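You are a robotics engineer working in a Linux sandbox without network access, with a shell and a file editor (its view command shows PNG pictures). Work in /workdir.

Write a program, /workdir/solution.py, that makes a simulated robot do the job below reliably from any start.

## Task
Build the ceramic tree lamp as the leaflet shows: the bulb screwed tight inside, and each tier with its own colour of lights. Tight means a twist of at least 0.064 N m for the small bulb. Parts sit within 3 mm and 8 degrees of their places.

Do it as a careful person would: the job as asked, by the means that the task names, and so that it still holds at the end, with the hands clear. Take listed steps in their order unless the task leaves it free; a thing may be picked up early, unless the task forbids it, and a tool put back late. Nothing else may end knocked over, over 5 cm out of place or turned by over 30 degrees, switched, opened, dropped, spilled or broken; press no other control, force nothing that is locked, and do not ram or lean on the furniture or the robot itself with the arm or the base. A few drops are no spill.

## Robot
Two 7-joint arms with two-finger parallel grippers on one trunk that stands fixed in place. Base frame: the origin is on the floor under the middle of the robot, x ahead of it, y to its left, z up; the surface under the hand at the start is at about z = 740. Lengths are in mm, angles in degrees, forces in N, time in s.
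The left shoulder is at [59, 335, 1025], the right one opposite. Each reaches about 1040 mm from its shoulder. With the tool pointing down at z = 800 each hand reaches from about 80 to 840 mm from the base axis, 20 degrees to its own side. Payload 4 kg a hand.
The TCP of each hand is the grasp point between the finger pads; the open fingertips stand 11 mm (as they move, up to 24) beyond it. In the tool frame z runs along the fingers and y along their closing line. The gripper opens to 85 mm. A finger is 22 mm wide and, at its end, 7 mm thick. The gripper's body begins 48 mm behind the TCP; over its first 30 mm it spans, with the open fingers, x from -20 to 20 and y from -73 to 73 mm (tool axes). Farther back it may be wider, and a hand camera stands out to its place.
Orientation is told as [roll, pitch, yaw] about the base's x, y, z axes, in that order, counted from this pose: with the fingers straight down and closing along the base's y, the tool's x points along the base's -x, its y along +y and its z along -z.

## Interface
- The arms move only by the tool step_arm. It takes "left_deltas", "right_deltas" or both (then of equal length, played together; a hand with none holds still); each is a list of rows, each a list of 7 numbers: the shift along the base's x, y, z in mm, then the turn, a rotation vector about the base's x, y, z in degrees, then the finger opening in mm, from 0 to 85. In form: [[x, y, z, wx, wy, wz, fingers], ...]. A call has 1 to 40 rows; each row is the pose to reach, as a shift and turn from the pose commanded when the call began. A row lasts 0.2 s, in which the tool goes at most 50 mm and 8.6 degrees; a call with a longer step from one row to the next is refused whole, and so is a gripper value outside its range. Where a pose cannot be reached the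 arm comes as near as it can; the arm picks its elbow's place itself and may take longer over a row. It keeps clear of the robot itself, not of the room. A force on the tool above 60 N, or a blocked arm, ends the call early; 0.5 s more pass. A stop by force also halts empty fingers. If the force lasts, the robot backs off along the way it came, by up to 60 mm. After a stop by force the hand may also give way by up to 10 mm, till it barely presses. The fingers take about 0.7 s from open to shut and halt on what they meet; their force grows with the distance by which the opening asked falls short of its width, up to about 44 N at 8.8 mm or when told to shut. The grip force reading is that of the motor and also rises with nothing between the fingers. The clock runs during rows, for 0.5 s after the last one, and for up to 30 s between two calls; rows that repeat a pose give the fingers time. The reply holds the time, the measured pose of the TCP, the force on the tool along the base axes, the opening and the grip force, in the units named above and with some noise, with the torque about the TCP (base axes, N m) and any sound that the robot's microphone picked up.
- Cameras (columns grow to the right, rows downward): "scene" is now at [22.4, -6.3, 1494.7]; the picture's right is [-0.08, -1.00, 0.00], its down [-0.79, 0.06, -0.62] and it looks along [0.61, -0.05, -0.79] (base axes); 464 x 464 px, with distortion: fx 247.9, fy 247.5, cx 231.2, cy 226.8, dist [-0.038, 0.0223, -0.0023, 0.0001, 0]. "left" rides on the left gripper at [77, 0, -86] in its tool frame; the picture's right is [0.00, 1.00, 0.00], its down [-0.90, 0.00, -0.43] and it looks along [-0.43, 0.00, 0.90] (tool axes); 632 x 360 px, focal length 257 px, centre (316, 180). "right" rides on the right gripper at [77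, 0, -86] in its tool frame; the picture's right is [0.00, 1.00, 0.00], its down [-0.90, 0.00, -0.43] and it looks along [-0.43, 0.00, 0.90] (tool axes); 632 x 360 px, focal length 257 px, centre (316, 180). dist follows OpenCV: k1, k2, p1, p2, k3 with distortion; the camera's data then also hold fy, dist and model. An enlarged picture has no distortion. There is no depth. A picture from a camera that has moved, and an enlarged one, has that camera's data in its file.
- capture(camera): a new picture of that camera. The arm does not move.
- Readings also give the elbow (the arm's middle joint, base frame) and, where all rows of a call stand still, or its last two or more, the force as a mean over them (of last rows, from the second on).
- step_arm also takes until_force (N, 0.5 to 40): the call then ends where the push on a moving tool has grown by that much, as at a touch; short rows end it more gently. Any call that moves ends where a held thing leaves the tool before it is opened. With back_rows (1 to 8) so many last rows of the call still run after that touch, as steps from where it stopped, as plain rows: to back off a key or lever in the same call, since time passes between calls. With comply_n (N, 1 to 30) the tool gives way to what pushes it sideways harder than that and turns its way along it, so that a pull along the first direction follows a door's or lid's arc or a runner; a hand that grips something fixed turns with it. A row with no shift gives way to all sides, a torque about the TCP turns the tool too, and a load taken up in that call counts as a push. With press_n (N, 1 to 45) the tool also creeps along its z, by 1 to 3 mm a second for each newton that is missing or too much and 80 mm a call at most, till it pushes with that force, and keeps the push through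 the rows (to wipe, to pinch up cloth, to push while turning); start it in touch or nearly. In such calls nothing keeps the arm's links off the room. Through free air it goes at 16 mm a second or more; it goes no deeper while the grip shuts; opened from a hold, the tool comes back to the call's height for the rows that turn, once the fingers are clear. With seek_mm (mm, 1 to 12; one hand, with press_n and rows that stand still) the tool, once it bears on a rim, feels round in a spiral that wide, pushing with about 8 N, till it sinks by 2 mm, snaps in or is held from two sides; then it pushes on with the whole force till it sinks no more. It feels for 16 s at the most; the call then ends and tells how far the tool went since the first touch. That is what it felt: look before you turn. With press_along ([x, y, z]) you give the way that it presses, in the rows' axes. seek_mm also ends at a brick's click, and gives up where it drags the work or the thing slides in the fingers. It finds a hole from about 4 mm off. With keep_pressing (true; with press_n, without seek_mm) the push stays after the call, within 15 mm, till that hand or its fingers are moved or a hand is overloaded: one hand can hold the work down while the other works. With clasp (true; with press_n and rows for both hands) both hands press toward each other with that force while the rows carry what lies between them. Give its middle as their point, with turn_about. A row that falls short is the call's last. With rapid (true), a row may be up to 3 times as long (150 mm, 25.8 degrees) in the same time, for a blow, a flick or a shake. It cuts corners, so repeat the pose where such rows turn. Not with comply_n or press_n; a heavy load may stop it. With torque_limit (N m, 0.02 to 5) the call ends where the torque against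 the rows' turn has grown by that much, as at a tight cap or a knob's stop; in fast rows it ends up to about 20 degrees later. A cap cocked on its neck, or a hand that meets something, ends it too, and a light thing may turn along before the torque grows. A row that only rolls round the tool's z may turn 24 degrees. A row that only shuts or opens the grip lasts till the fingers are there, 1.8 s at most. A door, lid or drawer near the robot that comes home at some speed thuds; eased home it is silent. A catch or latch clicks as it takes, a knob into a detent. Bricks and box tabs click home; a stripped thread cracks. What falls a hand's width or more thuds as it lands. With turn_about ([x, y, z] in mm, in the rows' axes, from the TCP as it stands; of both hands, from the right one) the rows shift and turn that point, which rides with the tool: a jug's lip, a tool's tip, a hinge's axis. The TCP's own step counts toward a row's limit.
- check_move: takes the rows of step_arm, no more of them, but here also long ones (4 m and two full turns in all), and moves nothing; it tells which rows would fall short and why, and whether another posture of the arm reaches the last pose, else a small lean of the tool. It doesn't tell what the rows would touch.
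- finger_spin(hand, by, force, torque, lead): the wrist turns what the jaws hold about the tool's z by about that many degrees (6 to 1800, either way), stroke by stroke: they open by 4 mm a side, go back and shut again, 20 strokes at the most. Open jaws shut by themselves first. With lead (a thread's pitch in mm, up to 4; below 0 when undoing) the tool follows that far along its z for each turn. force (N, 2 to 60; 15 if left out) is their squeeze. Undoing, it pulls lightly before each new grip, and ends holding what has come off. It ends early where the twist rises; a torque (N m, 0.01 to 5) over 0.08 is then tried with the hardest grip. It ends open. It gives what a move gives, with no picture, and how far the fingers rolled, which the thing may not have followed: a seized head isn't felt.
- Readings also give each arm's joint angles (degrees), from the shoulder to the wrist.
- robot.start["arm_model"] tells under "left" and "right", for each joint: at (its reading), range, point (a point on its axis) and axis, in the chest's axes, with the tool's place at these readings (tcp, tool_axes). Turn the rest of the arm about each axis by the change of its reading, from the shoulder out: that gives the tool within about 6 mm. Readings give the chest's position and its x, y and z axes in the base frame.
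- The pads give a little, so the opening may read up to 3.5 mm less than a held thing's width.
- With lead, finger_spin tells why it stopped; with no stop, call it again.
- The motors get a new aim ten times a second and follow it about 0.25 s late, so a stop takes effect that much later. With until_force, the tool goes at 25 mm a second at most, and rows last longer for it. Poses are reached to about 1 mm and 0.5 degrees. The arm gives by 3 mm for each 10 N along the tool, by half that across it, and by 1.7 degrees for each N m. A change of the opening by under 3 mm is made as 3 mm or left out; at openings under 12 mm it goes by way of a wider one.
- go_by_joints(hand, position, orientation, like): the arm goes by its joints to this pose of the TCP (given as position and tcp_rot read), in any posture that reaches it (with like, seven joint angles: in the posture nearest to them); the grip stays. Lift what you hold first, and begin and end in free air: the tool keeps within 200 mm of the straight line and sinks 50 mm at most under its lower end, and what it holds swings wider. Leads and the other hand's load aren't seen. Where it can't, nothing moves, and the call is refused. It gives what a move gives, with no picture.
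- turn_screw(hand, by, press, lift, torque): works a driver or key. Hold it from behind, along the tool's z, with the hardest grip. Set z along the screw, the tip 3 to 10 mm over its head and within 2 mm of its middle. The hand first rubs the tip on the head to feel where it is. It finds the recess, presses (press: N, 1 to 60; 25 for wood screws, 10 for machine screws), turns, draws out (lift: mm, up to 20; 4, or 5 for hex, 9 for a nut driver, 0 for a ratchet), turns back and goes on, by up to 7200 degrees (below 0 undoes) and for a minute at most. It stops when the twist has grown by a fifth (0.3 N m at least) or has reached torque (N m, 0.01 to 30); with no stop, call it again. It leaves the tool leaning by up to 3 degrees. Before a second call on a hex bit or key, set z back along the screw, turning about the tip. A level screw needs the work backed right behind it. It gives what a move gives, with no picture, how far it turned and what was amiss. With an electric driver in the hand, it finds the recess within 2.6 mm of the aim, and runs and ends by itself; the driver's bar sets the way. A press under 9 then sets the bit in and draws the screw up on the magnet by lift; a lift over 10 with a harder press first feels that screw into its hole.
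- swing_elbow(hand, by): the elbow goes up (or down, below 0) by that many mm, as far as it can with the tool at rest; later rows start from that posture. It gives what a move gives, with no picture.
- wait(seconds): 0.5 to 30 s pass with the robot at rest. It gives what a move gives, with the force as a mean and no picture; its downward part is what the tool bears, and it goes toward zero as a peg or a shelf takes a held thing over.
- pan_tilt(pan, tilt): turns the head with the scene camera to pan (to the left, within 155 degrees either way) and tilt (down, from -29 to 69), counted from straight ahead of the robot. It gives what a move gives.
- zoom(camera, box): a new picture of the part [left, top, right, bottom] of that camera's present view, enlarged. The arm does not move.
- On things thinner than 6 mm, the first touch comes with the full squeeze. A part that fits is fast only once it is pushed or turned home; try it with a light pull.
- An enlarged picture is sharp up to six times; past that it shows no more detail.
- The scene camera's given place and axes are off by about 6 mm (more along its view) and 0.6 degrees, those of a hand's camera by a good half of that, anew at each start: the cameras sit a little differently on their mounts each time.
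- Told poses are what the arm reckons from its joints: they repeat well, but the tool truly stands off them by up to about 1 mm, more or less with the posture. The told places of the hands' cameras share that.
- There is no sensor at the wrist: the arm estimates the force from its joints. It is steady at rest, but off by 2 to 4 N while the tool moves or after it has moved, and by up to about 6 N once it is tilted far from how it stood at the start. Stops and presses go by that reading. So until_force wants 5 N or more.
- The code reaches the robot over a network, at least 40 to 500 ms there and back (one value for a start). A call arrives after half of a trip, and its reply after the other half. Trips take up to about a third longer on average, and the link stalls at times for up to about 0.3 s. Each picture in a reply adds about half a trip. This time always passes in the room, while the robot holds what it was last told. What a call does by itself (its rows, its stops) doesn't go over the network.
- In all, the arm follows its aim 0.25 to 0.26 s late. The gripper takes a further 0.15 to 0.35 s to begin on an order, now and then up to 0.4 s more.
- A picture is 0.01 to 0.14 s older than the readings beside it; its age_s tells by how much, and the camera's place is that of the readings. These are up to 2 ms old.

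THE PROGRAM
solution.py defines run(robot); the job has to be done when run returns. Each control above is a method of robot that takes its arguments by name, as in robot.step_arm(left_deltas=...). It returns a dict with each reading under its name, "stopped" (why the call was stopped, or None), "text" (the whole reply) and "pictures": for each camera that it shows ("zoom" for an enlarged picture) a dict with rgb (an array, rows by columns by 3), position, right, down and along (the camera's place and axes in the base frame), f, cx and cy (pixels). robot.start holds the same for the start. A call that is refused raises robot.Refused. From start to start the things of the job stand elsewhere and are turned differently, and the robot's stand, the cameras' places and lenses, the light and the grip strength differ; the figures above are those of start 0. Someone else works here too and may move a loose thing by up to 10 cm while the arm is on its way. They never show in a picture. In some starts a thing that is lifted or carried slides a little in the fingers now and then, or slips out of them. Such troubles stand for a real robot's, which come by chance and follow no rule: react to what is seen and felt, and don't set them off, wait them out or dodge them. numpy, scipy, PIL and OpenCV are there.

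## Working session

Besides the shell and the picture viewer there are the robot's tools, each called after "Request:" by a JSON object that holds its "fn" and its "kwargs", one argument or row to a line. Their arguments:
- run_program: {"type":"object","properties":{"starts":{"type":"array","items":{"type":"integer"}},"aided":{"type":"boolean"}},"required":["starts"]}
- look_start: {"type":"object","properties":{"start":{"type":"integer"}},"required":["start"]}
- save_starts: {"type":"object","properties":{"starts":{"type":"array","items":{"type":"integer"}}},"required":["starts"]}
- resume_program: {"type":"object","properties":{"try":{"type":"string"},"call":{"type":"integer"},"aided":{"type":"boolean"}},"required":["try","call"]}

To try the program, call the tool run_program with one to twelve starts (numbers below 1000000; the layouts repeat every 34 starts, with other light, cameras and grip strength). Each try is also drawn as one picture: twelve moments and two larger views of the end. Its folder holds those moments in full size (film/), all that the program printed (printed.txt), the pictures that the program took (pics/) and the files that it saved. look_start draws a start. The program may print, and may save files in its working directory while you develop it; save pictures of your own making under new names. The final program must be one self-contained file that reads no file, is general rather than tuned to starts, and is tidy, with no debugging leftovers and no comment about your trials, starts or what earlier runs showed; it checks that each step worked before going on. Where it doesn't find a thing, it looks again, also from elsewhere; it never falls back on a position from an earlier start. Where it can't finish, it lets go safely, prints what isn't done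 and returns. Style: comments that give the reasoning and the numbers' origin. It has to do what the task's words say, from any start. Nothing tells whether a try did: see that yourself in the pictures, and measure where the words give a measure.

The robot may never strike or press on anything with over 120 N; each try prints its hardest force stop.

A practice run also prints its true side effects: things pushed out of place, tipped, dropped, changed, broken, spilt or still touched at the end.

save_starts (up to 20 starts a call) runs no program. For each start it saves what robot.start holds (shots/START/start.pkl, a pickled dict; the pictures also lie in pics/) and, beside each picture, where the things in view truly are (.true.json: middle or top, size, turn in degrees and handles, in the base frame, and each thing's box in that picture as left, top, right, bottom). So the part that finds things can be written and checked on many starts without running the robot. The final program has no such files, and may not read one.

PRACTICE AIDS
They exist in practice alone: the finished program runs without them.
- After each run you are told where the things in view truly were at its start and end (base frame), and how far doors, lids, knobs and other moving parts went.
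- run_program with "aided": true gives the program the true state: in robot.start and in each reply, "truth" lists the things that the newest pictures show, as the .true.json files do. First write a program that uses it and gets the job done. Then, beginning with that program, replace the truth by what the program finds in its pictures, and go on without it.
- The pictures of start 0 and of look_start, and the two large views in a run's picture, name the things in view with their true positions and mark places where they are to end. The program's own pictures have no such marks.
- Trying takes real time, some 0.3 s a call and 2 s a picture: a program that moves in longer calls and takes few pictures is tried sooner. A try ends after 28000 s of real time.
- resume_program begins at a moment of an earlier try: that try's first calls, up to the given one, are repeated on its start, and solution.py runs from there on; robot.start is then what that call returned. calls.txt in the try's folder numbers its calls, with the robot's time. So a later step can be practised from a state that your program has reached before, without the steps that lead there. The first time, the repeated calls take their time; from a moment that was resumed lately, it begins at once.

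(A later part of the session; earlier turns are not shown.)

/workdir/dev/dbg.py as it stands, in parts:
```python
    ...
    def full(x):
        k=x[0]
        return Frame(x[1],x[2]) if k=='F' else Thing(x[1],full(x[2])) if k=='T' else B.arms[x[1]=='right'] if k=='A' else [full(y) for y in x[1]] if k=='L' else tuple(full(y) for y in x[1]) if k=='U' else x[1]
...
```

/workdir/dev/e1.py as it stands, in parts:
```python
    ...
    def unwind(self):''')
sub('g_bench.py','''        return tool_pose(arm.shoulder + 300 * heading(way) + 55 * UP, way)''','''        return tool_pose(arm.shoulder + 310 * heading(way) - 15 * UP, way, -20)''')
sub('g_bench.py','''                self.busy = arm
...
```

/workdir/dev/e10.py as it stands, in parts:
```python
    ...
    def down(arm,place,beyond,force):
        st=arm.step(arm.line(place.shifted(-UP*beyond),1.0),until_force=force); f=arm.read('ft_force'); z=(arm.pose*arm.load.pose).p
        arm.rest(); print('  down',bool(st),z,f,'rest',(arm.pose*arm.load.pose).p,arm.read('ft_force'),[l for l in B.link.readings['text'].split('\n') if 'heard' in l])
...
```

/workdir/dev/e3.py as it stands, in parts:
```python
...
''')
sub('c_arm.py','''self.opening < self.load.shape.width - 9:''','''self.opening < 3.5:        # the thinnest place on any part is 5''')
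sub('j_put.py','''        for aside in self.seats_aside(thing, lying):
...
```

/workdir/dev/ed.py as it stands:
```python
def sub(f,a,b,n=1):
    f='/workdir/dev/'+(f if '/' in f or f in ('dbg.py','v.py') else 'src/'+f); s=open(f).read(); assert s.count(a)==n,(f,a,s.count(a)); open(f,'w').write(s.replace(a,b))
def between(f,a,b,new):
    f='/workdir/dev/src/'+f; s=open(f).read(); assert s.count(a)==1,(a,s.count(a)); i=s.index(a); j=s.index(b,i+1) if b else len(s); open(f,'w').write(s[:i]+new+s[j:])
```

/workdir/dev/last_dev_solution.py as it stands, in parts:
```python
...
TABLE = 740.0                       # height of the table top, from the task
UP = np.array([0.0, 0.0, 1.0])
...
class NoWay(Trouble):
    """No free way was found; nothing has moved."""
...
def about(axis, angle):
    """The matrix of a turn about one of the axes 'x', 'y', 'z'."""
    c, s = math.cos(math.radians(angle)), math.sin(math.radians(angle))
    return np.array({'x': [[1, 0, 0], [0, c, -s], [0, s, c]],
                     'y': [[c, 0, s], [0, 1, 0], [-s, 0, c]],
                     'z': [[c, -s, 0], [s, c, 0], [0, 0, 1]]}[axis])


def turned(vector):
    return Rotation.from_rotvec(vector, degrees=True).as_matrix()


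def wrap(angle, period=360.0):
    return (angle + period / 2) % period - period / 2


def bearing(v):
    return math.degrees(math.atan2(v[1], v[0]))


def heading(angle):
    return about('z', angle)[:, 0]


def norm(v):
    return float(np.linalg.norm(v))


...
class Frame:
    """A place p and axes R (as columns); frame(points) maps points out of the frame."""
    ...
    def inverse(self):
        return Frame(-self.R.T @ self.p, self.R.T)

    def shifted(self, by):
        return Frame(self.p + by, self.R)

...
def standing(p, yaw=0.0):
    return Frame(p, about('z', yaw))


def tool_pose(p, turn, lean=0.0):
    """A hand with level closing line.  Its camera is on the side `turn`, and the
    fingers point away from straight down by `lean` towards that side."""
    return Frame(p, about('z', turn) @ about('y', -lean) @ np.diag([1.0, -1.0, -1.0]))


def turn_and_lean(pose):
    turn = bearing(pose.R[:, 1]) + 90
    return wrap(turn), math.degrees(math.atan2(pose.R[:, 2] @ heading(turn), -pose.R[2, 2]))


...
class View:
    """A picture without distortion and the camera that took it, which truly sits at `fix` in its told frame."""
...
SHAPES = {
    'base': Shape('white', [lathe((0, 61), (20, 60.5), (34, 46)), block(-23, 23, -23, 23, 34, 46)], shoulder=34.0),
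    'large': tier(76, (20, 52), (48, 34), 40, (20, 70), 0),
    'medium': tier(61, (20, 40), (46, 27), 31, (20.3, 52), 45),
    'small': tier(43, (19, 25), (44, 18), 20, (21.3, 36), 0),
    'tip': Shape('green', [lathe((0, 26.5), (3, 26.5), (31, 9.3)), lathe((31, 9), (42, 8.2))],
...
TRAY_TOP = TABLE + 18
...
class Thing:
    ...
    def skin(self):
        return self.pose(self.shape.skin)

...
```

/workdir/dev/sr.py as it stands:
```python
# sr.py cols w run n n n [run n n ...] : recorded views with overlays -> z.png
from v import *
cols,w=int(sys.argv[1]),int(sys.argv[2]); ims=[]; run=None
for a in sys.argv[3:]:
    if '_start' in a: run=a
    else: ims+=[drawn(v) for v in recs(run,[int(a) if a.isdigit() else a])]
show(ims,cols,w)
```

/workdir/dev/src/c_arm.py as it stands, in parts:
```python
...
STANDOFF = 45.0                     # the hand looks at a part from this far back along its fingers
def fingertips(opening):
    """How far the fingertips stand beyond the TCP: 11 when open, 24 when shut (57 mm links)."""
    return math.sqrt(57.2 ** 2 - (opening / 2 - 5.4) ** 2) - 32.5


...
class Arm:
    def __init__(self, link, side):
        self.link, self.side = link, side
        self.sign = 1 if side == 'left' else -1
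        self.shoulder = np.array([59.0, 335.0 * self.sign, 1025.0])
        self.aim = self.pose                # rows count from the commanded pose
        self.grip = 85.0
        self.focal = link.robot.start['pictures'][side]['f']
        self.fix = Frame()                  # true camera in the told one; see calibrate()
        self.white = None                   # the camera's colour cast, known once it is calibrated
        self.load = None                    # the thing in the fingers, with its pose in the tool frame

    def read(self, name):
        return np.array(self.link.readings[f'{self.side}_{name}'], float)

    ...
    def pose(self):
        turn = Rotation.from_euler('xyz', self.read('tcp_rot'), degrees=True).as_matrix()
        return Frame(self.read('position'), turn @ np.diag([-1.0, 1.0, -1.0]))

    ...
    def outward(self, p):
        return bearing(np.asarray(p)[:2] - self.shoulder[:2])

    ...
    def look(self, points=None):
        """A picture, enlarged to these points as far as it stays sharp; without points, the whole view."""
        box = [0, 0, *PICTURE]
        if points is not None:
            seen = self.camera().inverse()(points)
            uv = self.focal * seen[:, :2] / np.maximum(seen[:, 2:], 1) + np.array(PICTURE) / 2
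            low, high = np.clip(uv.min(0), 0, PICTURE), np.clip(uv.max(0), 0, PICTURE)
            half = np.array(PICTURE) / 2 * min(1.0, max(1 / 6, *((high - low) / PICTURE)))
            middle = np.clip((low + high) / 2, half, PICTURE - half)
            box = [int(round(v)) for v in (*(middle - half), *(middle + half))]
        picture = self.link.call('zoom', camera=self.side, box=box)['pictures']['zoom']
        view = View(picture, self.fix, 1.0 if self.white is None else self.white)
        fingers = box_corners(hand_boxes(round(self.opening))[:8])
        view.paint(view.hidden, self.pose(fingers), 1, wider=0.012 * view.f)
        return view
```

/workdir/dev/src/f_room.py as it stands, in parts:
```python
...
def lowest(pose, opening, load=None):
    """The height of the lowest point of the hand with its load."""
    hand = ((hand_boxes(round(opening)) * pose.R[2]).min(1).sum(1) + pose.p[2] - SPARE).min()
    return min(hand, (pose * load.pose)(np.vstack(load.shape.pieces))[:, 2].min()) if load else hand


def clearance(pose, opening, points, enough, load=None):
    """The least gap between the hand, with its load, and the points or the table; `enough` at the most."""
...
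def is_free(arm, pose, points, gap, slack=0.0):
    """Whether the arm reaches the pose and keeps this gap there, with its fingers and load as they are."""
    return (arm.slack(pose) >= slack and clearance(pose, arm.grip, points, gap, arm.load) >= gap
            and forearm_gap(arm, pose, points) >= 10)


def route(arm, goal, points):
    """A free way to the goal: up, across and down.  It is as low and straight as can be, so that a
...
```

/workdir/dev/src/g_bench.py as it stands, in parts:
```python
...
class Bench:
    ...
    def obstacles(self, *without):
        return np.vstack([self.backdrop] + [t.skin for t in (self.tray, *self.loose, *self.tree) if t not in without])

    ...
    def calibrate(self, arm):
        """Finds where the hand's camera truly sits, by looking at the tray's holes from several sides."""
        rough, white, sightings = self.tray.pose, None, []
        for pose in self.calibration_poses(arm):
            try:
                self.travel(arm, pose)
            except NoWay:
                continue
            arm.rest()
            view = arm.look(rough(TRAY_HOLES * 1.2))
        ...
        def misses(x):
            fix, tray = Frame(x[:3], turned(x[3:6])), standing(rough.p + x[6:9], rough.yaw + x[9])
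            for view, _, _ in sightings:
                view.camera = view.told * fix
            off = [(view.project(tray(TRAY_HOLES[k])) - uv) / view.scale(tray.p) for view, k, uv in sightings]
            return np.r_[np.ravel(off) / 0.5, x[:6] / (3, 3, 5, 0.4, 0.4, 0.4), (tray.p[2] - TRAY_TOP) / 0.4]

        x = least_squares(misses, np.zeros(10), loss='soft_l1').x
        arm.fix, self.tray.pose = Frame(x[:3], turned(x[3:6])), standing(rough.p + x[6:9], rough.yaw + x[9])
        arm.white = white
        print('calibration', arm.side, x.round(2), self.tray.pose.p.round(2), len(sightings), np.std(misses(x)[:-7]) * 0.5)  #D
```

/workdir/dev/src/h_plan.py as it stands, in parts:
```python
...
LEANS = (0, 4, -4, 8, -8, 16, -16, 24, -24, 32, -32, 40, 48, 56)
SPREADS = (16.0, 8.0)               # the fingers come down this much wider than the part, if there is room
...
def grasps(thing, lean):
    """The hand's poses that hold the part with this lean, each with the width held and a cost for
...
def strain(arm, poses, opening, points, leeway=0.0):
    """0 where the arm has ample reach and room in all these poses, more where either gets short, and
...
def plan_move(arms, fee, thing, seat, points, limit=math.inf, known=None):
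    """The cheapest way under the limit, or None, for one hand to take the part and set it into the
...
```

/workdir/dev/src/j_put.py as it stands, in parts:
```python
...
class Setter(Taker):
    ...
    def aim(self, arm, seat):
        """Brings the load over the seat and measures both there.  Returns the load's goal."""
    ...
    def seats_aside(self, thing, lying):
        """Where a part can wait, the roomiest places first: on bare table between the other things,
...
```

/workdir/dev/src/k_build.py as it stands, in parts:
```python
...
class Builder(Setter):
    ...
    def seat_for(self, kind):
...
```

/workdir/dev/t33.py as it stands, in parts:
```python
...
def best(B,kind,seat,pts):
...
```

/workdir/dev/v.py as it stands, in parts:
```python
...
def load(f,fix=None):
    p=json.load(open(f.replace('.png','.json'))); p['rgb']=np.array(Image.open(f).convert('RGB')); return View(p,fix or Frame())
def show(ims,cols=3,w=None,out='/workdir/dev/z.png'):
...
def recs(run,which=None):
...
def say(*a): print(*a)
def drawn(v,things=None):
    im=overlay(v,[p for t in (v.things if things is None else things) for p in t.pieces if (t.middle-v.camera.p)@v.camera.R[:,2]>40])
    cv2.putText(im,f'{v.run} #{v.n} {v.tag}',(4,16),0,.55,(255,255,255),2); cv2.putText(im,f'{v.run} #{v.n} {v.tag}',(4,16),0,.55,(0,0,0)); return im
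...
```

```bash
cd /workdir; cat > dev/t51.py <<'E'
import re,glob,sys
for f in sorted(glob.glob(f'/workdir/runs/{sys.argv[1]}*/log.txt')):
    out=[];what=None
    for l in open(f):
        if l.startswith('calibration'): w=l.replace('[',' ').replace(']',' ').split(); out.append(f'{w[1][0]}:{float(w[-3])-758:+.1f}/{float(w[-1]):.2f}')
        m=re.match(r'\s*\d+ put (\w+)',l)
        if m: what=m.group(1)
        m=re.search(r'feel \[.*?\] stopped in row \d+ \((\w).*?\):? (-?[\d.]+)',l)
        if m and float(m.group(2))<5: out.append(f'{what[:2]}{m.group(1).upper()}{float(m.group(2)):+.1f}')
        m=re.search(r'seated \d \[\S+ \S+ (\S+)\]',l)
        if m: out.append(f'({m.group(1)})')
    print(f.split('/')[-2][-3:],' '.join(out[:22]))
E
python3 dev/t51.py 027
```

```text
219 l:-0.2/0.12 r:+1.2/0.13 buL-0.6 laL+0.5 (-0.3) meR+0.9 (1.5) yeL-1.0 yeR-0.2 smR+0.3 (0.2) blL-1.6 blL-0.7 tiL+0.5 (0.3) stR+0.5
230 l:+0.2/0.14 r:+0.9/0.18 buL+0.3 buR+2.4 laL+0.4 (0.1) meR+1.4 (0.8) smR+0.2 (-0.2) blL-1.2 tiL-0.1 (0.0) stR+0.1
246 r:+1.3/0.24 buR-0.8 buR+1.0 laR+1.6 (1.3) meR+1.1 (1.3) l:+0.0/0.08 yeL-1.0 smR+0.2 (0.4) tiL-0.5 (0.0) stR+0.6
344 r:+0.8/0.19 buR+1.7 laR+0.7 (1.2) meR+0.3 (0.6) smR-0.5 (-0.3) tiR+0.6 (0.0) stR-0.5
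346 l:-0.2/0.12 r:+0.3/0.19 buL+0.3 laL-0.1 (-0.2) meR+0.3 (0.4) smR-0.2 (-0.7) blL-0.9 tiL-0.1 (0.0) stR-0.1
347 r:+0.1/0.44 yeR-0.1 reR+0.8 reR-0.5 reR-0.1 reR-0.1 reR-0.4 reR-0.2 reR-0.2 reR+0.1 reR-1.1 reR-0.2 reR+0.5 reR-0.0 reR+0.7 reR+0.1 reR+0.1 reR+0.1 reR-0.1 reR+0.1 reR+0.2 reR-0.6
350 l:+0.1/0.06 buL+0.7 laL+0.1 (0.1) meL+0.4 (0.2) yeL-0.2 smL-0.8 (-1.0) r:+0.4/0.11 tiL+0.2 (0.0) stR-0.0
352 l:+0.2/0.10 r:+0.1/0.13 yeR-0.3 buL+0.8 buL+0.2 laL+0.1 (0.3) meR+0.3 (0.0) smR-0.5 (-1.0) tiL-0.4 (-0.0) stR-0.5
353 r:+0.7/0.12 buR-2.2 buR+1.5 laR+0.7 (0.5) meR+1.2 (0.6)
354 l:-0.4/0.12 r:+0.5/0.09 buR-2.9 buR+2.1 laL-0.1 (-0.8) meR+1.1 (0.8) yeL-0.5 smR-0.4 (-0.1) tiL-0.1 (-0.0) stR+0.2
356 r:+0.5/0.12 l:-0.1/0.10 buL-0.3 buR+1.0 laR+0.2 (0.7) meR+0.5 (0.2) yeL+0.1 smR-0.5 (-0.4) tiR-0.3 (0.0) stR+0.8
357 l:+0.0/0.09 r:+2.1/0.39 buL-2.2 buR+3.9 laR+2.9 (3.2) meR+2.5 (3.1) yeR-1.8 smR+1.3 (1.2) blR-3.2 blR+1.3 blR-2.4 blL-2.4 blR-0.1 blR-0.2 blR-2.5 blR-1.0 blR-2.1 blR+0.3 blR-2.5
```

```bash
cd /workdir; grep -v -e " wide" -e " close " -e feel -e mouth -e hover runs/027_start357/log.txt | cut -c1-150 | sed -n '/862 == step blue/,$p' | head -70; grep -B4 "no free way" runs/027_start219/log.txt | cut -c1-150
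```

```text
  862 == step blue after call 435
  862 take blue light right 1.55 [45.0 0.0] [374.7 -50.6 780.2] 12.40 16.00
  881   #92 gripped 0.69 [-0.7 -0.2 0.0] [0.0 0.0 0.0] 11.90
  883 put blue light [620.1 -85.3 878.3] [44.9 0.0]
  897   #95 deep None [-0.2 -0.2 1.5] [0.1 1.9 -0.5]
  902   #96 placed 0.89 0.64 [0.0 0.2 0.0] [0.6 0.5 0.0]
  902 == step blue after call 458
  902 take blue light right 1.75 [45.0 0.0] [363.8 -95.0 778.2] 12.40 16.00
  919   #99 gripped 0.75 [-0.5 -0.5 0.0] [0.0 0.0 0.0] 12.90
  921 put blue light [625.2 -34.7 878.3] [134.9 -0.0]
  937   #102 deep None [0.4 0.4 1.1] [-0.5 1.3 -0.4]
  942   #103 placed 0.82 0.61 [0.4 0.1 0.0] [0.7 -0.1 0.0]
  942 == step blue after call 482
  942 take blue light right 4.90 [-45.0 8.0] [591.9 149.0 780.0] 12.40 16.00
  965   #106 gripped 0.62 [-0.9 -0.3 0.0] [0.0 0.0 0.0] 12.90
  968 put blue light [670.7 -90.5 878.3] [120.0 8.1]
Trying again: the right arm has no free way.
  968 TROUBLE ([590.0 151.0 808.9] 12.90)
  970 put blue light [613.5 111.3 749.1] [-29.7 8.1]
  996 == step blue after call 508
  996 take blue light right 2.69 [45.3 4.0] [612.3 110.4 790.7] 12.40 16.00
 1012   #111 gripped 0.63 [-0.1 0.1 0.0] [0.0 0.0 0.0] 12.20
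 1014 put blue light [670.7 -90.5 878.3] [134.8 3.8]
Trying again: the right arm has no free way.
 1014 TROUBLE ([612.1 109.3 820.1] 12.20)
 1017 put blue light [613.5 111.3 749.1] [45.1 3.8]
 1039   #114 over 4
 1039 == step blue after call 539
 1039 take blue light right 4.37 [45.3 4.0] [613.9 110.3 788.6] 12.40 16.00
 1065   #117 gripped 0.64 [-0.5 0.1 0.0] [0.0 0.0 0.0] 12.20
 1067 put blue light [670.7 -90.5 878.3] [119.9 4.0]
Trying again: the right arm has no free way.
 1067 TROUBLE ([612.0 108.1 818.1] 12.20)
 1070 put blue light [613.5 111.3 749.1] [45.2 4.0]
 1085 == step blue after call 559
 1085 take blue light right 2.69 [45.3 4.0] [612.8 109.6 790.7] 12.40 16.00
 1098   #122 gripped 0.60 [-0.6 0.0 0.0] [0.0 0.0 0.0] 12.20
 1100 put blue light [675.8 -39.8 878.3] [45.0 4.3]
 1113   #125 deep None [0.0 0.2 1.0] [-1.8 0.0 0.0]
 1118   #126 placed 0.88 0.59 [-0.1 0.3 0.0] [-0.3 0.3 0.0]
 1118 == step blue after call 582
 1118 stopover; direct 6.77
 1118 take blue light left 1.89 [-14.7 0.0] [695.5 249.8 781.7] 12.40 16.00
 1142   #129 gripped 0.73 [0.1 -0.3 0.0] [0.0 0.0 0.0] 12.90
 1144 put blue light [613.5 111.3 749.1] [-14.9 -0.2]
 1169 take blue light right 3.39 [45.3 4.0] [614.1 109.6 790.7] 12.40 16.00
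 1190   #134 gripped 0.63 [0.5 -0.3 0.0] [0.0 0.0 0.0] 11.90
 1193 put blue light [670.7 -90.5 878.3] [120.4 4.4]
Trying again: the right arm has no free way.
 1193 TROUBLE ([610.8 109.4 820.0] 11.90)
 1196 put blue light [613.5 111.3 749.1] [45.7 4.4]
 1210 == step blue after call 629
 1210 take blue light right 2.69 [45.3 4.0] [612.7 109.6 790.7] 12.40 16.00
 1221   #139 gripped 0.64 [0.0 -1.0 0.0] [0.0 0.0 0.0] 11.90
 1223 put blue light [670.7 -90.5 878.3] [120.4 3.8]
Trying again: the right arm has no free way.
 1223 TROUBLE ([613.0 109.6 821.2] 11.90)
 1227 put blue light [613.5 111.3 749.1] [45.7 3.8]
 1248   #142 over 3
 1248 == step blue after call 660
 1248 take blue light right 4.35 [30.3 4.0] [614.3 110.4 788.6] 12.40 16.00
 1271   #145 gripped 0.58 [-1.0 -0.5 0.0] [0.0 0.0 0.0] 11.90
 1273 put blue light [670.7 -90.5 878.3] [-44.8 3.8]
Trying again: the right arm has no free way.
 1273 TROUBLE ([612.3 109.2 818.5] 11.90)
 1277 put blue light [613.5 111.3 749.1] [30.5 3.8]
 1291 == step blue after call 680
 1291 take blue light right 2.69 [45.3 4.0] [613.0 109.4 790.7] 12.40 16.00
 1302   #150 gripped 0.61 [-0.3 -0.4 0.0] [0.0 0.0 0.0] 11.90
 1304 put blue light [670.7 -90.5 878.3] [120.4 3.9]
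  832   #73 wide
  832   #74 close (0.93 False) [0.0 -0.2 0.0] 0.00
  841   #75 gripped 0.70 [-0.6 1.2 0.0] [0.0 0.0 0.0] 12.50
  843 put yellow light [756.6 -87.2 831.3] [-14.9 7.9]
Trying again: the right arm has no free way.
```

```bash
cd /workdir/dev; cat > e50.py <<'E'
from ed import *
between('f_room.py','def route(arm, goal, points):','    raise NoWay(f\'the {arm.side} arm has no free way\')','@@@')
E
cat ed.py; cat build.sh res.sh
```

```text
def sub(f,a,b,n=1):
    f='/workdir/dev/'+(f if '/' in f or f in ('dbg.py','v.py') else 'src/'+f); s=open(f).read(); assert s.count(a)==n,(f,a,s.count(a)); open(f,'w').write(s.replace(a,b))
def between(f,a,b,new):
    f='/workdir/dev/src/'+f; s=open(f).read(); assert s.count(a)==1,(a,s.count(a)); i=s.index(a); j=s.index(b,i+1) if b else len(s); open(f,'w').write(s[:i]+new+s[j:])
#!/bin/bash
# build.sh            -> dev build (with #D lines and dbg.py) ; build.sh final -> clean build ; other args are appended
cd /workdir
if [ "$1" = final ]; then cat dev/src/*.py | grep -v '  #D$' > solution.py; else cat dev/src/*.py dev/dbg.py "$@" > solution.py; fi
python3 -m py_compile solution.py
#!/bin/bash
# res.sh RUN CALL [extra.py] : dev build that resumes from a checkpoint
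cd /workdir; echo "RESUME='$(base64 -w0 runs/$1/cp/$2.pkl)'; RESUME_CALL=$2" > dev/_res.py; dev/build.sh dev/_res.py $3
```

```bash
cd /workdir/dev; cat > e50.py <<'E'
from ed import *
between('f_room.py','def route(arm, goal, points):',None,'''def detour(arm, firsts, lasts, level, free):
    """The stops of a winding way from one of the first poses to one of the last, or None.  From both ends, a tree
    of branches grows towards random poses above that level, and towards the other tree, till the two meet."""
    def grow(tree, target):
        branch = min(tree, key=lambda branch: norm(branch[-1].p - target.p) + 100 * norm(branch[-1].R - target.R))
        tree.append(branch + list(itertools.takewhile(free, arm.between(branch[-1], target, 3)))[-1:])
        return tree[-1][-1]

    trees, random = [[[pose] for pose in poses] for poses in (firsts, lasts)], np.random.default_rng(0)
    for tree, other in (trees, trees[::-1]) * 300 if firsts and lasts else ():
        near = tree[random.integers(len(tree))][-1]
        place = np.maximum(random.normal(near.p, 70), (-math.inf, -math.inf, level))
        end = grow(tree, tool_pose(place, *random.normal(turn_and_lean(near), (40, 12))))
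        if grow(other, end) is end:
            stops, needed = trees[0][-1] + trees[1][-1][-2::-1], [0]
            while (i := needed[-1]) < len(stops) - 1:
                needed.append(next(j for j in range(len(stops) - 1, i, -1)
                                   if j == i + 1 or all(map(free, arm.between(stops[i], stops[j], 3)))))
            return [stops[i] for i in needed]
    return None


def route(arm, goal, points):
    """A free way to the goal: up, across and down.  It is as low and straight as can be, so that a
    thing that slips out has not far to fall; else it bends, passes things more closely, or winds."""
    start = arm.aim
    slack = min(-2, arm.slack(start), arm.slack(goal)) - 3

    def at_level(pose, z):
        return pose.shifted(UP * max(0, z - pose.p[2]))

    def is_open(a, b, gap):
        if norm((a.p - b.p)[:2]) + norm(a.R - b.R) < 1e-6:      # straight up or down, as tight as the end is
            gap = clearance(min(a, b, key=lambda pose: pose.p[2]), arm.grip, points, gap + 2, arm.load) - 2
        return all(is_free(arm, pose, points, gap, slack) for pose in arm.between(a, b, 3))

    def legs(stops):
        return [(a, b) for a, b in itertools.pairwise([start, *stops, goal]) if norm(a.p - b.p) + norm(a.R - b.R) > 1e-6]

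    # A loose part, 60 high at the most, may have been moved into the way unseen.
    safe = max(pose.p[2] + TABLE + 66 - lowest(pose, arm.grip, arm.load) for pose in (start, goal))
    level = max(min(start.p[2], goal.p[2]), safe)
    direct = arm.between(start, goal)
    turn, lean = turn_and_lean(direct[(len(direct) - 1) // 2])
    middle = (start.p + goal.p) / 2
    bends = [(0, None)] + [(0.6 * abs(far), tool_pose(middle - far * heading(arm.outward(middle)), turn, np.clip(lean, -10, 25)))
                           for far in (70, -70, 150, -150, 240)]
    ways = [(rise + cost + 30 * (12 - gap), level + rise, bend, gap)
            for rise in range(0, 360, 16) for cost, bend in bends for gap in (12, 7)]
    for _, z, bend, gap in sorted(ways, key=lambda way: way[0]):
        stops = [at_level(pose, z) for pose in (start, bend, goal) if pose]
        if all(is_free(arm, stop, points, gap, slack) for stop in stops) and all(is_open(*leg, gap) for leg in legs(stops)):
            break
    else:
        free = functools.partial(is_free, arm, points=points, gap=7, slack=slack)
        columns = [[pose for pose in (at_level(end, max(safe, end.p[2]) + rise) for rise in range(0, 120, 8))
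                    if free(pose) and is_open(end, pose, 7)] for end in (start, goal)]
        stops = detour(arm, *columns, safe, free)
        say('  detour', stops and [np.r_[s.p, turn_and_lean(s)] for s in stops])  #D
        if stops is None:
            raise NoWay(f'the {arm.side} arm has no free way')
    return [pose for a, b in legs(stops) for pose in (*arm.between(a, b), b)][:-1]
''')
E
python3 e50.py; cat > t52.py <<'E'
from v import *
import time,re
def test(run,n,p,turn,lean):
    v=next(recs(run,[n])); arm=v.arm; arm.aim=v.hand.shifted(30*UP); B=v.B
    seat=B.seat_for(arm.load.kind); hand=arm.load.pose.inverse()
    goal=min(seat.poses,key=lambda g:norm(g.p-p)+abs(wrap(turn_and_lean(g*hand)[0]-turn)))
    hover=(goal*hand).shifted(26*UP); t=time.time()
    print(run,n,hover.p,np.array(turn_and_lean(hover)),arm.slack(hover),clearance(hover,0,B.obstacles(),20,arm.load))
    try: r=route(arm,hover,B.obstacles()); print(len(r),'rows')
    except NoWay as e: print(e)
    print(' time',time.time()-t)
test('027_start357',75,(595.4,-56.6,831),-179.7,-24)
test('027_start357',106,(670.7,-90.5,878),120,8)
test('027_start357',111,(670.7,-90.5,878),135,4)
test('027_start357',145,(670.7,-90.5,878),-45,4)
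test('027_start219',75,(756.6,-87.2,831),-15,8)
E
python3 t52.py
```

```text
027_start357 75 [585.85 -57.57 897.1 ] [-179.67  -24.  ] 22.689753002378723 12.43034575831835
  detour [array([763.1 , -84.9 , 901.8 , -89.68, -24.  ]), array([ 518.38, -275.02,  905.14, -127.79,  -28.15]), array([ 585.85,  -57.57,  905.1 , -179.67,  -24.  ])]
61 rows
 time 0.656134843826294
027_start357 106 [671.9  -92.55 944.7 ] [120.04   8.1 ] 15.52053960445825 8.907705777708529
  detour [array([590.3 , 150.5 , 862.4 , -44.97,   8.1 ]), array([ 671.9 ,  -92.55, 1016.7 ,  120.04,    8.1 ])]
30 rows
 time 0.41102004051208496
027_start357 111 [672.32 -92.51 944.71] [134.8   3.8] 15.177427307343962 8.907705777708479
  detour [array([612.2 , 108.8 , 950.41,  45.11,   3.8 ]), array([697.21, -74.43, 952.36, 121.  ,   1.76]), array([672.32, -92.51, 952.71, 134.8 ,   3.8 ])]
21 rows
 time 0.9134399890899658
027_start357 145 [669.41 -89.24 945.6 ] [-44.79   3.8 ] 23.037329068128187 8.907705777708514
  detour [array([612.6 , 109.3 , 959.3 ,  30.51,   3.8 ]), array([694.31, -71.16, 969.26, -58.59,   1.76]), array([669.41, -89.24, 969.6 , -44.79,   3.8 ])]
23 rows
 time 0.9159986972808838
027_start219 75 [753.57 -85.79 899.24] [-14.88   7.9 ] 2.1376545537960965 12.430345758318365
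  detour [array([586.1 ,  83.9 , 951.94,  29.91,   7.9 ]), array([753.57, -85.79, 923.24, -14.88,   7.9 ])]
14 rows
 time 0.8259644508361816
```

```bash
cd /workdir/dev; cat > e51.py <<'E'
from ed import *
between('f_room.py',"    else:\n        free = functools","    return [pose for a, b in legs",'''    else:
        stops = winding(12) or winding(7)
        say('  detour', stops and [np.r_[s.p, turn_and_lean(s)] for s in stops])  #D
        if stops is None:
            raise NoWay(f'the {arm.side} arm has no free way')
''')
sub('f_room.py',"    # A loose part, 60 high",'''    def winding(gap):
        free = functools.partial(is_free, arm, points=points, gap=gap, slack=slack)
        above = [[pose for pose in (at_level(end, max(safe, end.p[2]) + rise) for rise in range(0, 120, 8))
                  if free(pose) and is_open(end, pose, gap)] for end in (start, goal)]
        return detour(arm, *above, safe, free)

    # A loose part, 60 high''')
# per-arm sag
sub('c_arm.py',"        self.aim = self.pose                # rows","        self.sag = np.zeros(3)              # told place less true place; see calibrate()\n        self.aim = self.pose                # rows")
sub('c_arm.py',"return Frame(self.read('position'), turn @","return Frame(self.read('position') - self.sag, turn @")
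sub('c_arm.py',"view = View(picture, self.fix, 1.0 if","view = View(dict(picture, position=picture['position'] - self.sag), self.fix, 1.0 if")
sub('g_bench.py',"(tray.p[2] - TRAY_TOP) / 0.4]","(tray.p[2] - TRAY_TOP) / 0.7]")
sub('g_bench.py',"""        arm.fix, self.tray.pose = Frame(x[:3], turned(x[3:6])), standing(rough.p + x[6:9], rough.yaw + x[9])
        arm.white = white
""","""        sag = (rough.p[2] + x[8] - TRAY_TOP) * UP       # where the tray seems high, the arm is lower than it reckons
        self.tray.pose = standing(rough.p + x[6:9] - sag, rough.yaw + x[9])
        arm.fix, arm.white = Frame(x[:3], turned(x[3:6])), white
        arm.sag, arm.aim = arm.sag + sag, arm.aim.shifted(-sag)
""")
sub('g_bench.py',"self.tray.pose.p.round(2), len(sightings)","(self.tray.pose.p + sag).round(2), len(sightings)")
sub('g_bench.py','"""Finds where the hand\'s camera truly sits, by looking at the tray\'s holes from several sides."""','"""Finds where the hand\'s camera truly sits and how the arm sags, by looking at the tray\'s holes from several sides."""')
E
python3 e51.py; python3 t52.py; python3 sr.py 1 1000 027_start347 1
```

```text
027_start357 75 [585.85 -57.57 897.1 ] [-179.67  -24.  ] 22.689753002378723 12.43034575831835
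  detour [array([763.1 , -84.9 , 901.8 , -89.68, -24.  ]), array([ 518.38, -275.02,  905.14, -127.79,  -28.15]), array([ 585.85,  -57.57,  905.1 , -179.67,  -24.  ])]
61 rows
 time 0.7139561176300049
027_start357 106 [671.9  -92.55 944.7 ] [120.04   8.1 ] 15.52053960445825 8.907705777708529
  detour [array([590.3 , 150.5 , 862.4 , -44.97,   8.1 ]), array([ 671.9 ,  -92.55, 1016.7 ,  120.04,    8.1 ])]
30 rows
 time 0.3311913013458252
027_start357 111 [672.32 -92.51 944.71] [134.8   3.8] 15.177427307343962 8.907705777708479
  detour [array([612.2 , 108.8 , 958.41,  45.11,   3.8 ]), array([697.21, -74.43, 958.18, 121.  ,   1.76]), array([672.32, -92.51, 960.71, 134.8 ,   3.8 ])]
21 rows
 time 0.6834065914154053
027_start357 145 [669.41 -89.24 945.6 ] [-44.79   3.8 ] 23.037329068128187 8.907705777708514
  detour [array([612.6 , 109.3 , 959.3 ,  30.51,   3.8 ]), array([690.16, -74.17, 977.31, -56.29,   2.1 ]), array([669.41, -89.24, 977.6 , -44.79,   3.8 ])]
23 rows
 time 0.8688404560089111
027_start219 75 [753.57 -85.79 899.24] [-14.88   7.9 ] 2.1376545537960965 12.430345758318365
  detour [array([586.1 ,  83.9 , 951.94,  29.91,   7.9 ]), array([576.85, 128.73, 951.28,   8.49,  12.24]), array([753.57, -85.79, 923.24, -14.88,   7.9 ])]
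20 rows
 time 0.7535617351531982
```

View /workdir/dev/z.png

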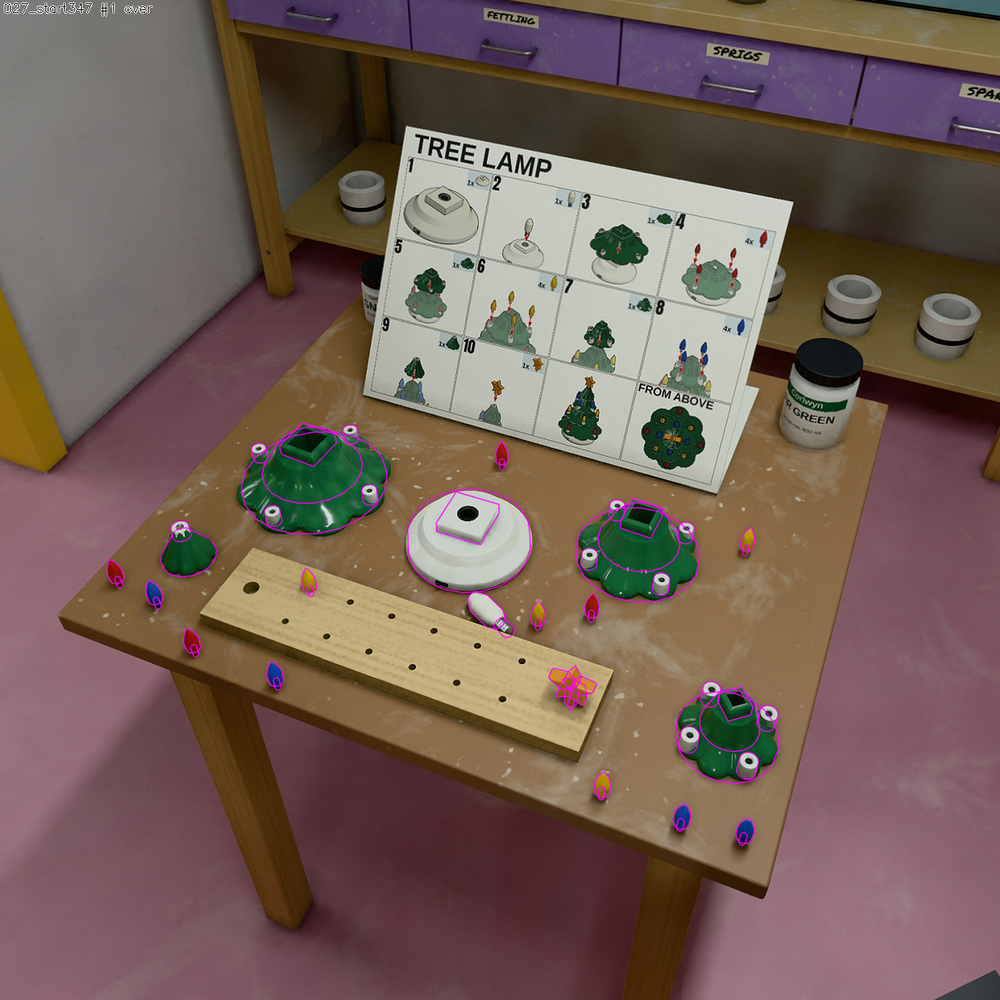

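```bash
cd /workdir/dev; cat > t53.py <<'E'
from v import *
import time
v=next(recs('027_start347',[12])); B=v.B; arm=v.arm; arm.load=None
bulb=[t for t in B.loose if t.kind=='bulb'][0]; print(bulb.pose.p,bulb.middle,bearing(bulb.pose.R[:,2]),B.tree[0].pose.p, B.tray.pose.inverse()(bulb.middle))
pts=B.obstacles(bulb); seat=B.seat_for('bulb')
for arm in B.arms:
  for lean in LEANS:
    ok=[]
    for g,w,c in grasps(bulb,lean):
        back=-STANDOFF*g.R[:,2]; poses=[g,g.shifted(back/2),g.shifted(back),g.shifted(30*UP)]
        s=strain(arm,poses,w+8,pts)
        if s<math.inf: ok.append((round(turn_and_lean(g)[0]),w,round(c+s,1),round(clearance(g,w+5,np.vstack([pts,bulb.skin]),1),1)))
    print(arm.side,lean,ok[:8])
t=time.time(); print(plan_move(B.arms,B.fee,bulb,seat,pts),time.time()-t)
for aside in B.seats_aside(bulb,True):
    p=plan_move(B.arms,B.fee,bulb,aside,pts); print(aside.poses[0].p,p and p.cost)
    known={}; print([ (lambda p:p and round(p.cost,1))(plan_move(B.arms,B.fee,Thing('bulb',pose),seat,pts,math.inf,known)) for pose in aside.poses])
E
python3 t53.py
```

```text
[ 563.3  -253.21  750.9 ] [ 591.46 -244.41  750.9 ] 17.358947279685065 [ 689.27 -258.86  740.  ] [58.77 63.86 -7.1 ]
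left 0 []
left 4 []
left -4 []
left 8 []
left -8 []
left 16 []
left -16 []
left 24 []
left -24 []
left 32 []
left -32 []
left 40 []
left 48 []
left 56 []
right 0 []
right 4 []
right -4 []
right 8 []
right -8 []
right 16 []
right -16 []
right 24 []
right -24 []
right 32 []
right -32 []
right 40 []
right 48 []
right 56 []
None 0.47307467460632324
[ 463.22 -435.04  750.9 ] None
[7.0, 7.1, 7.1, 7.2, 7.2, 7.3, 7.3, 7.4, np.float64(7.6), np.float64(8.1), 15.5, None, None, np.float64(8.3), np.float64(7.8), 7.4, 7.3, 7.3, 7.2, 7.2, 7.1, 7.1, 7.0, 7.0]
[ 475.22 -375.04  750.9 ] None
[7.0, 7.0, 7.1, 7.1, 7.2, 7.2, 7.3, 7.3, 7.4, np.float64(7.8), np.float64(8.3), 8.7, None, np.float64(9.0), np.float64(8.0), np.float64(7.6), 7.4, 7.3, 7.3, 7.2, 7.2, 7.1, 7.1, 7.0]
[ 547.22 -303.04  750.9 ] None
[7.0, 7.0, 7.1, 7.1, 7.2, np.float64(7.3), 7.3, 7.3, 7.4, 7.4, np.float64(7.6), np.float64(8.9), 9.5, np.float64(15.3), np.float64(8.0), 7.4, 7.4, 7.3, 7.3, 7.2, 7.2, 7.1, 7.1, 7.0]
[ 703.22 -375.04  750.9 ] None
[None, None, np.float64(15.5), np.float64(8.1), np.float64(7.4), 7.2, np.float64(7.5), np.float64(9.5), 7.4, 7.4, 7.5, np.float64(10.4), None, 9.0, 7.5, 7.4, 7.4, np.float64(7.5), np.float64(7.4), None, None, None, None, None]
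[ 787.22 -279.04  750.9 ] None
[None, None, None, None, None, None, None, None, np.float64(7.7), 7.4, 7.5, np.float64(8.8), None, None, np.float64(7.8), 7.4, 7.4, np.float64(9.0), None, None, None, None, None, None]
[ 691.22 -159.04  750.9 ] None
[None, None, None, None, None, np.float64(8.2), np.float64(7.4), 7.3, 7.3, 7.4, 7.4, np.float64(7.5), None, None, None, 7.5, 7.4, 7.4, 7.3, np.float64(7.4), 8.3, 9.3, None, None]
```

```bash
cd /workdir/dev; cat > t54.py <<'E'
from v import *
seen={}
for d in sorted(glob.glob('/workdir/runs/02[3-9]*/recs.pkl')):
    run=d.split('/')[-2]; s=int(run.split('start')[1].split('_')[0])%34
    try: v=next(recs(run,[1]))
    except Exception as e: continue
    if v.tag=='over': seen[s]=v
for s,v in sorted(seen.items()):
    B=v.B
    out=[]
    for b in B.loose:
        if b.kind!='bulb': continue
        g=sorted((KDTree(o.skin[:,:2]).query(b.skin[:,:2])[0].min(),o.kind) for o in B.loose+[B.tray] if o is not b)[:3]
        out.append(' '.join(f'{k}:{d:.0f}' for d,k in g))
    allg=min((KDTree(o.skin[:,:2]).query(b.skin[:,:2])[0].min(),b.kind,o.kind) for b in B.loose for o in B.loose+[B.tray] if o is not b and b.kind!='bulb' and o.kind!='bulb' and b.pose.p[2]<742 and o.pose.p[2]!=747)
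    print(s,v.run,out,allg, 'tray-frame',[B.tray.pose.inverse()(b.middle)[:2].round() for b in B.loose if b.kind in('bulb','base')])
E
python3 t54.py
```

```text
0 025_start238 ['tray:8 blue:26 star:144'] (np.float64(18.594262002821925), 'red', 'tray') tray-frame [array([ -3., 154.]), array([-15., -65.])]
4 027_start344 ['red:24 yellow:28 large:33'] (np.float64(18.877546455763508), 'red', 'tray') tray-frame [array([  2., 175.]), array([-114.,  124.])]
5 025_start243 ['tray:4 red:13 blue:39'] (np.float64(7.444492039467812), 'blue', 'tray') tray-frame [array([ 40., 134.]), array([-199.,  -44.])]
6 027_start346 ['blue:20 large:44 blue:50'] (np.float64(17.158836884404764), 'yellow', 'tray') tray-frame [array([ -0., 143.]), array([-267.,   45.])]
7 027_start347 ['tray:2 base:12 yellow:17'] (np.float64(23.486391727004982), 'red', 'tray') tray-frame [array([ -0., 143.]), array([59., 64.])]
8 027_start246 ['tray:6 yellow:29 red:31'] (np.float64(9.779670581809984), 'yellow', 'tray') tray-frame [array([ -3., 138.]), array([-206.,  -30.])]
10 027_start350 ['tip:26 tray:46 blue:46'] (np.float64(8.257499780777763), 'red', 'tray') tray-frame [array([  3., 138.]), array([-257.,  -64.])]
11 025_start215 ['tray:32 tip:44 yellow:48'] (np.float64(20.72267215330861), 'yellow', 'tray') tray-frame [array([-12., 141.]), array([-232.,   26.])]
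12 027_start352 ['tray:3 yellow:7 yellow:36'] (np.float64(9.629667070555321), 'red', 'tray') tray-frame [array([  8., 157.]), array([-160.,  -59.])]
13 027_start353 ['tray:2 tip:26 yellow:28'] (np.float64(6.1040426791109175), 'yellow', 'tray') tray-frame [array([ -0., 143.]), array([-216.,   14.])]
14 027_start354 ['base:25 large:88 red:90'] (np.float64(14.50381865803751), 'blue', 'tray') tray-frame [array([-10., 152.]), array([-19., 248.])]
15 027_start219 ['tray:21 base:31 yellow:43'] (np.float64(8.75958731015748), 'yellow', 'tray') tray-frame [array([  9., 177.]), array([-15.,  76.])]
16 027_start356 ['large:35 yellow:103 tip:143'] (np.float64(7.530689506206297), 'blue', 'tray') tray-frame [array([  3., 202.]), array([-308.,  198.])]
17 027_start357 ['tip:34 blue:73 red:77'] (np.float64(10.472430930314584), 'blue', 'tray') tray-frame [array([ -8., 125.]), array([-301.,   38.])]
26 027_start230 ['blue:44 tip:48 red:66'] (np.float64(17.506273578230054), 'blue', 'small') tray-frame [array([  6., 136.]), array([-280.,  -53.])]
```

```bash
cd /workdir/dev; cat > t55.py <<'E'
from v import *
import time
rng=np.random.default_rng(int(sys.argv[1]) if len(sys.argv)>1 else 0)
runs=['027_start344','027_start347','027_start352','027_start357','027_start219','025_start215','027_start356']
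def feasible(B,bulb,pts):
    around=np.vstack([pts,bulb.skin])
    for lean,arm in itertools.product(LEANS,B.arms):
        for g,w,c in grasps(bulb,lean):
            back=-STANDOFF*g.R[:,2]; poses=[g,g.shifted(back/2),g.shifted(back),g.shifted(30*UP)]
            if strain(arm,poses,w+SPREADS[-1],pts)<math.inf and clearance(g,w+5,around,1)>=1: return True
    return False
n=bad=0
for run in runs:
    B=next(recs(run,[1])).B; base=[t for t in B.loose if t.kind=='base'][0]
    fixed=np.vstack([B.tray.skin,base.skin,B.backdrop]); tt=KDTree(B.tray.skin); tb=KDTree(base.skin)
    k=0
    while k<40:
        R=about('z',rng.uniform(0,360))@SHAPES['bulb'].fallen
        m=B.tray.pose((rng.uniform(-240,240),rng.uniform(-90,250),0)); m[2]=750.9
        bulb=Thing('bulb',Frame(m-R[:,2]*29.5,R))
        loc=B.tray.pose.inverse()(bulb.skin); gt=np.hypot(np.maximum(abs(loc[:,0])-185,0),np.maximum(abs(loc[:,1])-44,0)).min()
        gb=np.hypot(*(bulb.skin-base.pose.p)[:,:2].T).min()-61
        if min(gt,gb)<0.5 or min(gt,gb)>8: continue
        k+=1; n+=1
        if not feasible(B,bulb,fixed):
            bad+=1; print(run,B.tray.pose.inverse()(m)[:2].round(),round(wrap(bearing(R[:,2])-B.tray.pose.yaw)),f'tray {gt:.1f} base {gb:.1f}','without base:',feasible(B,bulb,np.vstack([B.tray.skin,B.backdrop])))
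print(bad,'of',n)
E
time python3 t55.py
```

```text
027_start344 [-144.   57.] 10 tray 1.3 base 100.8 without base: False
027_start344 [-64. 220.] -158 tray 159.6 base 0.9 without base: True
027_start344 [-206.   19.] -121 tray 2.1 base 171.2 without base: False
027_start347 [165.  63.] 17 tray 4.8 base 99.6 without base: False
027_start347 [110.  61.] -13 tray 2.9 base 48.4 without base: True
027_start347 [-7. 61.] -15 tray 2.8 base 9.5 without base: True
027_start347 [ 15. 216.] 144 tray 151.4 base 0.8 without base: True
027_start347 [52. 59.] -8 tray 2.0 base 18.2 without base: True
027_start347 [-23.  59.] -168 tray 1.2 base 11.6 without base: False
027_start357 [71. 61.] 156 tray 0.8 base 12.7 without base: False
027_start219 [-202.   24.] -77 tray 3.2 base 185.1 without base: False
027_start219 [-36.  66.] 154 tray 4.9 base 47.7 without base: False
027_start219 [-30.  60.] -171 tray 2.9 base 46.0 without base: False
025_start215 [-16. -62.] -23 tray 2.0 base 127.7 without base: False
025_start215 [19. 64.] 18 tray 5.6 base 11.1 without base: False
025_start215 [-31.  66.] -167 tray 8.2 base 1.6 without base: True
027_start356 [23. 67.] 22 tray 7.5 base 61.9 without base: False
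027_start356 [146. -65.] -23 tray 4.8 base 217.7 without base: False
027_start356 [146.  65.] 27 tray 3.4 base 124.2 without base: False
027_start356 [75. 60.] -163 tray 1.3 base 85.6 without base: False
20 of 280
real	0m15.729s
user	0m15.775s
sys	0m0.100s
```

```bash
cd /workdir/dev; cat > e52.py <<'E'
from ed import *
between('h_plan.py','def grasps(thing, lean):','def strain(','''def grasps(thing, lean):
    """The hand's poses that hold the part with this lean, each with the width held and a cost for being
    shallower or less sure than the best.  Out of a tight place, a lying bulb can also be taken at either end
    of its glass, by its thread, or from end to end.  A lying star can only be taken by its two side points."""
    pose, shape = thing.pose, thing.shape
    if pose.tilt < 20:
        ways = [(pose.yaw + 360 * side / shape.sides, pose(shape.grip * UP), shape.width, 0) for side in range(shape.sides)]
    else:
        along = bearing(pose.R[:, 2])
        holds = {'star': [(40.4, 40.0, 0)],
                 'bulb': [(shape.grip, shape.width, 0), (26, shape.width, 3), (45, shape.width, 3), (5, 12.6, 4)]}
        ways = [(along + turn, pose(height * UP), width, cost) for turn in (0, 180)
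                for height, width, cost in holds.get(thing.kind, [(shape.grip, shape.width, 0)])]
        if thing.kind == 'bulb':
            ways += [(along + turn, thing.middle + aside * heading(along + 90), shape.height, 3 + abs(aside) / 3)
                     for turn in (90, 270) for aside in (0, -5, 5)]
    for (turn, place, width, cost), depth in itertools.product(ways, shape.depths):
        hand = tool_pose(place, turn, lean)
        yield hand.shifted(hand.R[:, 2] * (depth - fingertips(width))), width, cost + (shape.depths[0] - depth) / 3


''')
E
python3 e52.py; time python3 t55.py;  python3 t53.py | grep -v '\[\]' | head -12
```

```text
027_start357 [71. 61.] 156 tray 0.8 base 12.7 without base: True
025_start215 [-31.  66.] -167 tray 8.2 base 1.6 without base: True
2 of 280
[ 563.3  -253.21  750.9 ] [ 591.46 -244.41  750.9 ] 17.358947279685065 [ 689.27 -258.86  740.  ] [58.77 63.86 -7.1 ]
None 1.143930196762085
[ 463.22 -435.04  750.9 ] None
[7.0, 7.1, 7.1, 7.2, 7.2, 7.3, 7.3, 7.4, np.float64(7.6), np.float64(8.1), 13.2, None, None, np.float64(8.3), np.float64(7.8), 7.4, 7.3, 7.3, 7.2, 7.2, 7.1, 7.1, 7.0, 7.0]
[ 475.22 -375.04  750.9 ] None
[7.0, 7.0, 7.1, 7.1, 7.2, 7.2, 7.3, 7.3, 7.4, np.float64(7.8), np.float64(8.3), 8.7, None, np.float64(9.0), np.float64(8.0), np.float64(7.6), 7.4, 7.3, 7.3, 7.2, 7.2, 7.1, 7.1, 7.0]
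[ 547.22 -303.04  750.9 ] None
[7.0, 7.0, 7.1, 7.1, 7.2, np.float64(7.3), 7.3, 7.3, 7.4, 7.4, np.float64(7.6), np.float64(8.9), 9.5, np.float64(15.3), np.float64(8.0), 7.4, 7.4, 7.3, 7.3, 7.2, 7.2, 7.1, 7.1, 7.0]
[ 703.22 -375.04  750.9 ] None
[np.float64(20.4), np.float64(20.0), np.float64(13.5), np.float64(8.1), np.float64(7.4), 7.2, np.float64(7.5), np.float64(9.5), 7.4, 7.4, 7.5, np.float64(10.4), np.float64(11.7), 9.0, 7.5, 7.4, 7.4, np.float64(7.5), np.float64(7.4), None, None, None, None, None]
[ 787.22 -279.04  750.9 ] None
[None, None, None, None, None, None, None, None, np.float64(7.7), 7.4, 7.5, np.float64(8.8), None, np.float64(13.8), np.float64(7.8), 7.4, 7.4, np.float64(9.0), None, None, None, None, None, None]
real	0m8.231s
user	0m8.273s
sys	0m0.086s
```

```bash
cd /workdir/dev; cat > t56.py <<'E'
from v import *
v=next(recs('027_start347',[12])); B=v.B; arm=v.arm; arm.load=None
bulb=[t for t in B.loose if t.kind=='bulb'][0]
out=[]
for lean in LEANS:
    for g,w,c in grasps(bulb,lean):
        back=-STANDOFF*g.R[:,2]; poses=[g,g.shifted(back/2),g.shifted(back),g.shifted(30*UP)]
        gaps={n:min(clearance(p,w+8,pts,6) for p in poses) for n,pts in dict(tray=B.tray.skin,base=B.tree[0].skin,rest=B.obstacles(bulb,B.tray,B.tree[0])).items()}
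        out.append((min(gaps.values()),lean,round(turn_and_lean(g)[0]),w,round(c,1),{k:round(float(x),1) for k,x in gaps.items()},round(min(arm.slack(p) for p in poses)),bulb.pose.inverse()(g(UP*(fingertips(w)))).round(1)))
for o in sorted(out,key=lambda o:-o[0])[:12]: print(o)
im=np.full((600,600,3),255,np.uint8)
def P(p): return ((B.tray.pose.inverse()(p)[:,:2]-(50,70))*(4,-4)+300).astype(np.int32)
for t in (B.tray,B.tree[0],*B.loose):
    for pc in t.pieces: cv2.polylines(im,[cv2.convexHull(P(pc))],True,(0,0,0))
show([im,drawn(next(recs('027_start347',[3])))],2)
E
python3 t56.py
```

```text
(np.float64(0.0), 0, 17, 21.6, 0.0, {'tray': 0.0, 'base': 3.5, 'rest': 3.5}, 34, array([-8.,  0., 35.]))
(np.float64(0.0), 0, 17, 21.6, 0.7, {'tray': 0.0, 'base': 5.5, 'rest': 5.5}, 34, array([-6.,  0., 35.]))
(np.float64(0.0), 0, 17, 21.6, 1.3, {'tray': 0.0, 'base': 6.0, 'rest': 6.0}, 34, array([-4.,  0., 35.]))
(np.float64(0.0), 0, 17, 21.6, 2.0, {'tray': 0.0, 'base': 6.0, 'rest': 6.0}, 34, array([-2.,  0., 35.]))
(np.float64(0.0), 0, 17, 21.6, 3.0, {'tray': 0.0, 'base': 3.5, 'rest': 3.5}, 32, array([-8.,  0., 26.]))
(np.float64(0.0), 0, 17, 21.6, 3.7, {'tray': 0.0, 'base': 5.5, 'rest': 5.5}, 33, array([-6.,  0., 26.]))
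(np.float64(0.0), 0, 17, 21.6, 4.3, {'tray': 0.0, 'base': 6.0, 'rest': 6.0}, 33, array([-4.,  0., 26.]))
(np.float64(0.0), 0, 17, 21.6, 5.0, {'tray': 0.0, 'base': 6.0, 'rest': 6.0}, 33, array([-2.,  0., 26.]))
(np.float64(0.0), 0, 17, 21.6, 3.0, {'tray': 0.0, 'base': 3.5, 'rest': 3.5}, 35, array([-8.,  0., 45.]))
(np.float64(0.0), 0, 17, 21.6, 3.7, {'tray': 0.0, 'base': 5.5, 'rest': 5.5}, 35, array([-6.,  0., 45.]))
(np.float64(0.0), 0, 17, 21.6, 4.3, {'tray': 0.0, 'base': 5.9, 'rest': 6.0}, 35, array([-4.,  0., 45.]))
(np.float64(0.0), 0, 17, 21.6, 5.0, {'tray': 0.0, 'base': 6.0, 'rest': 6.0}, 36, array([-2.,  0., 45.]))
```

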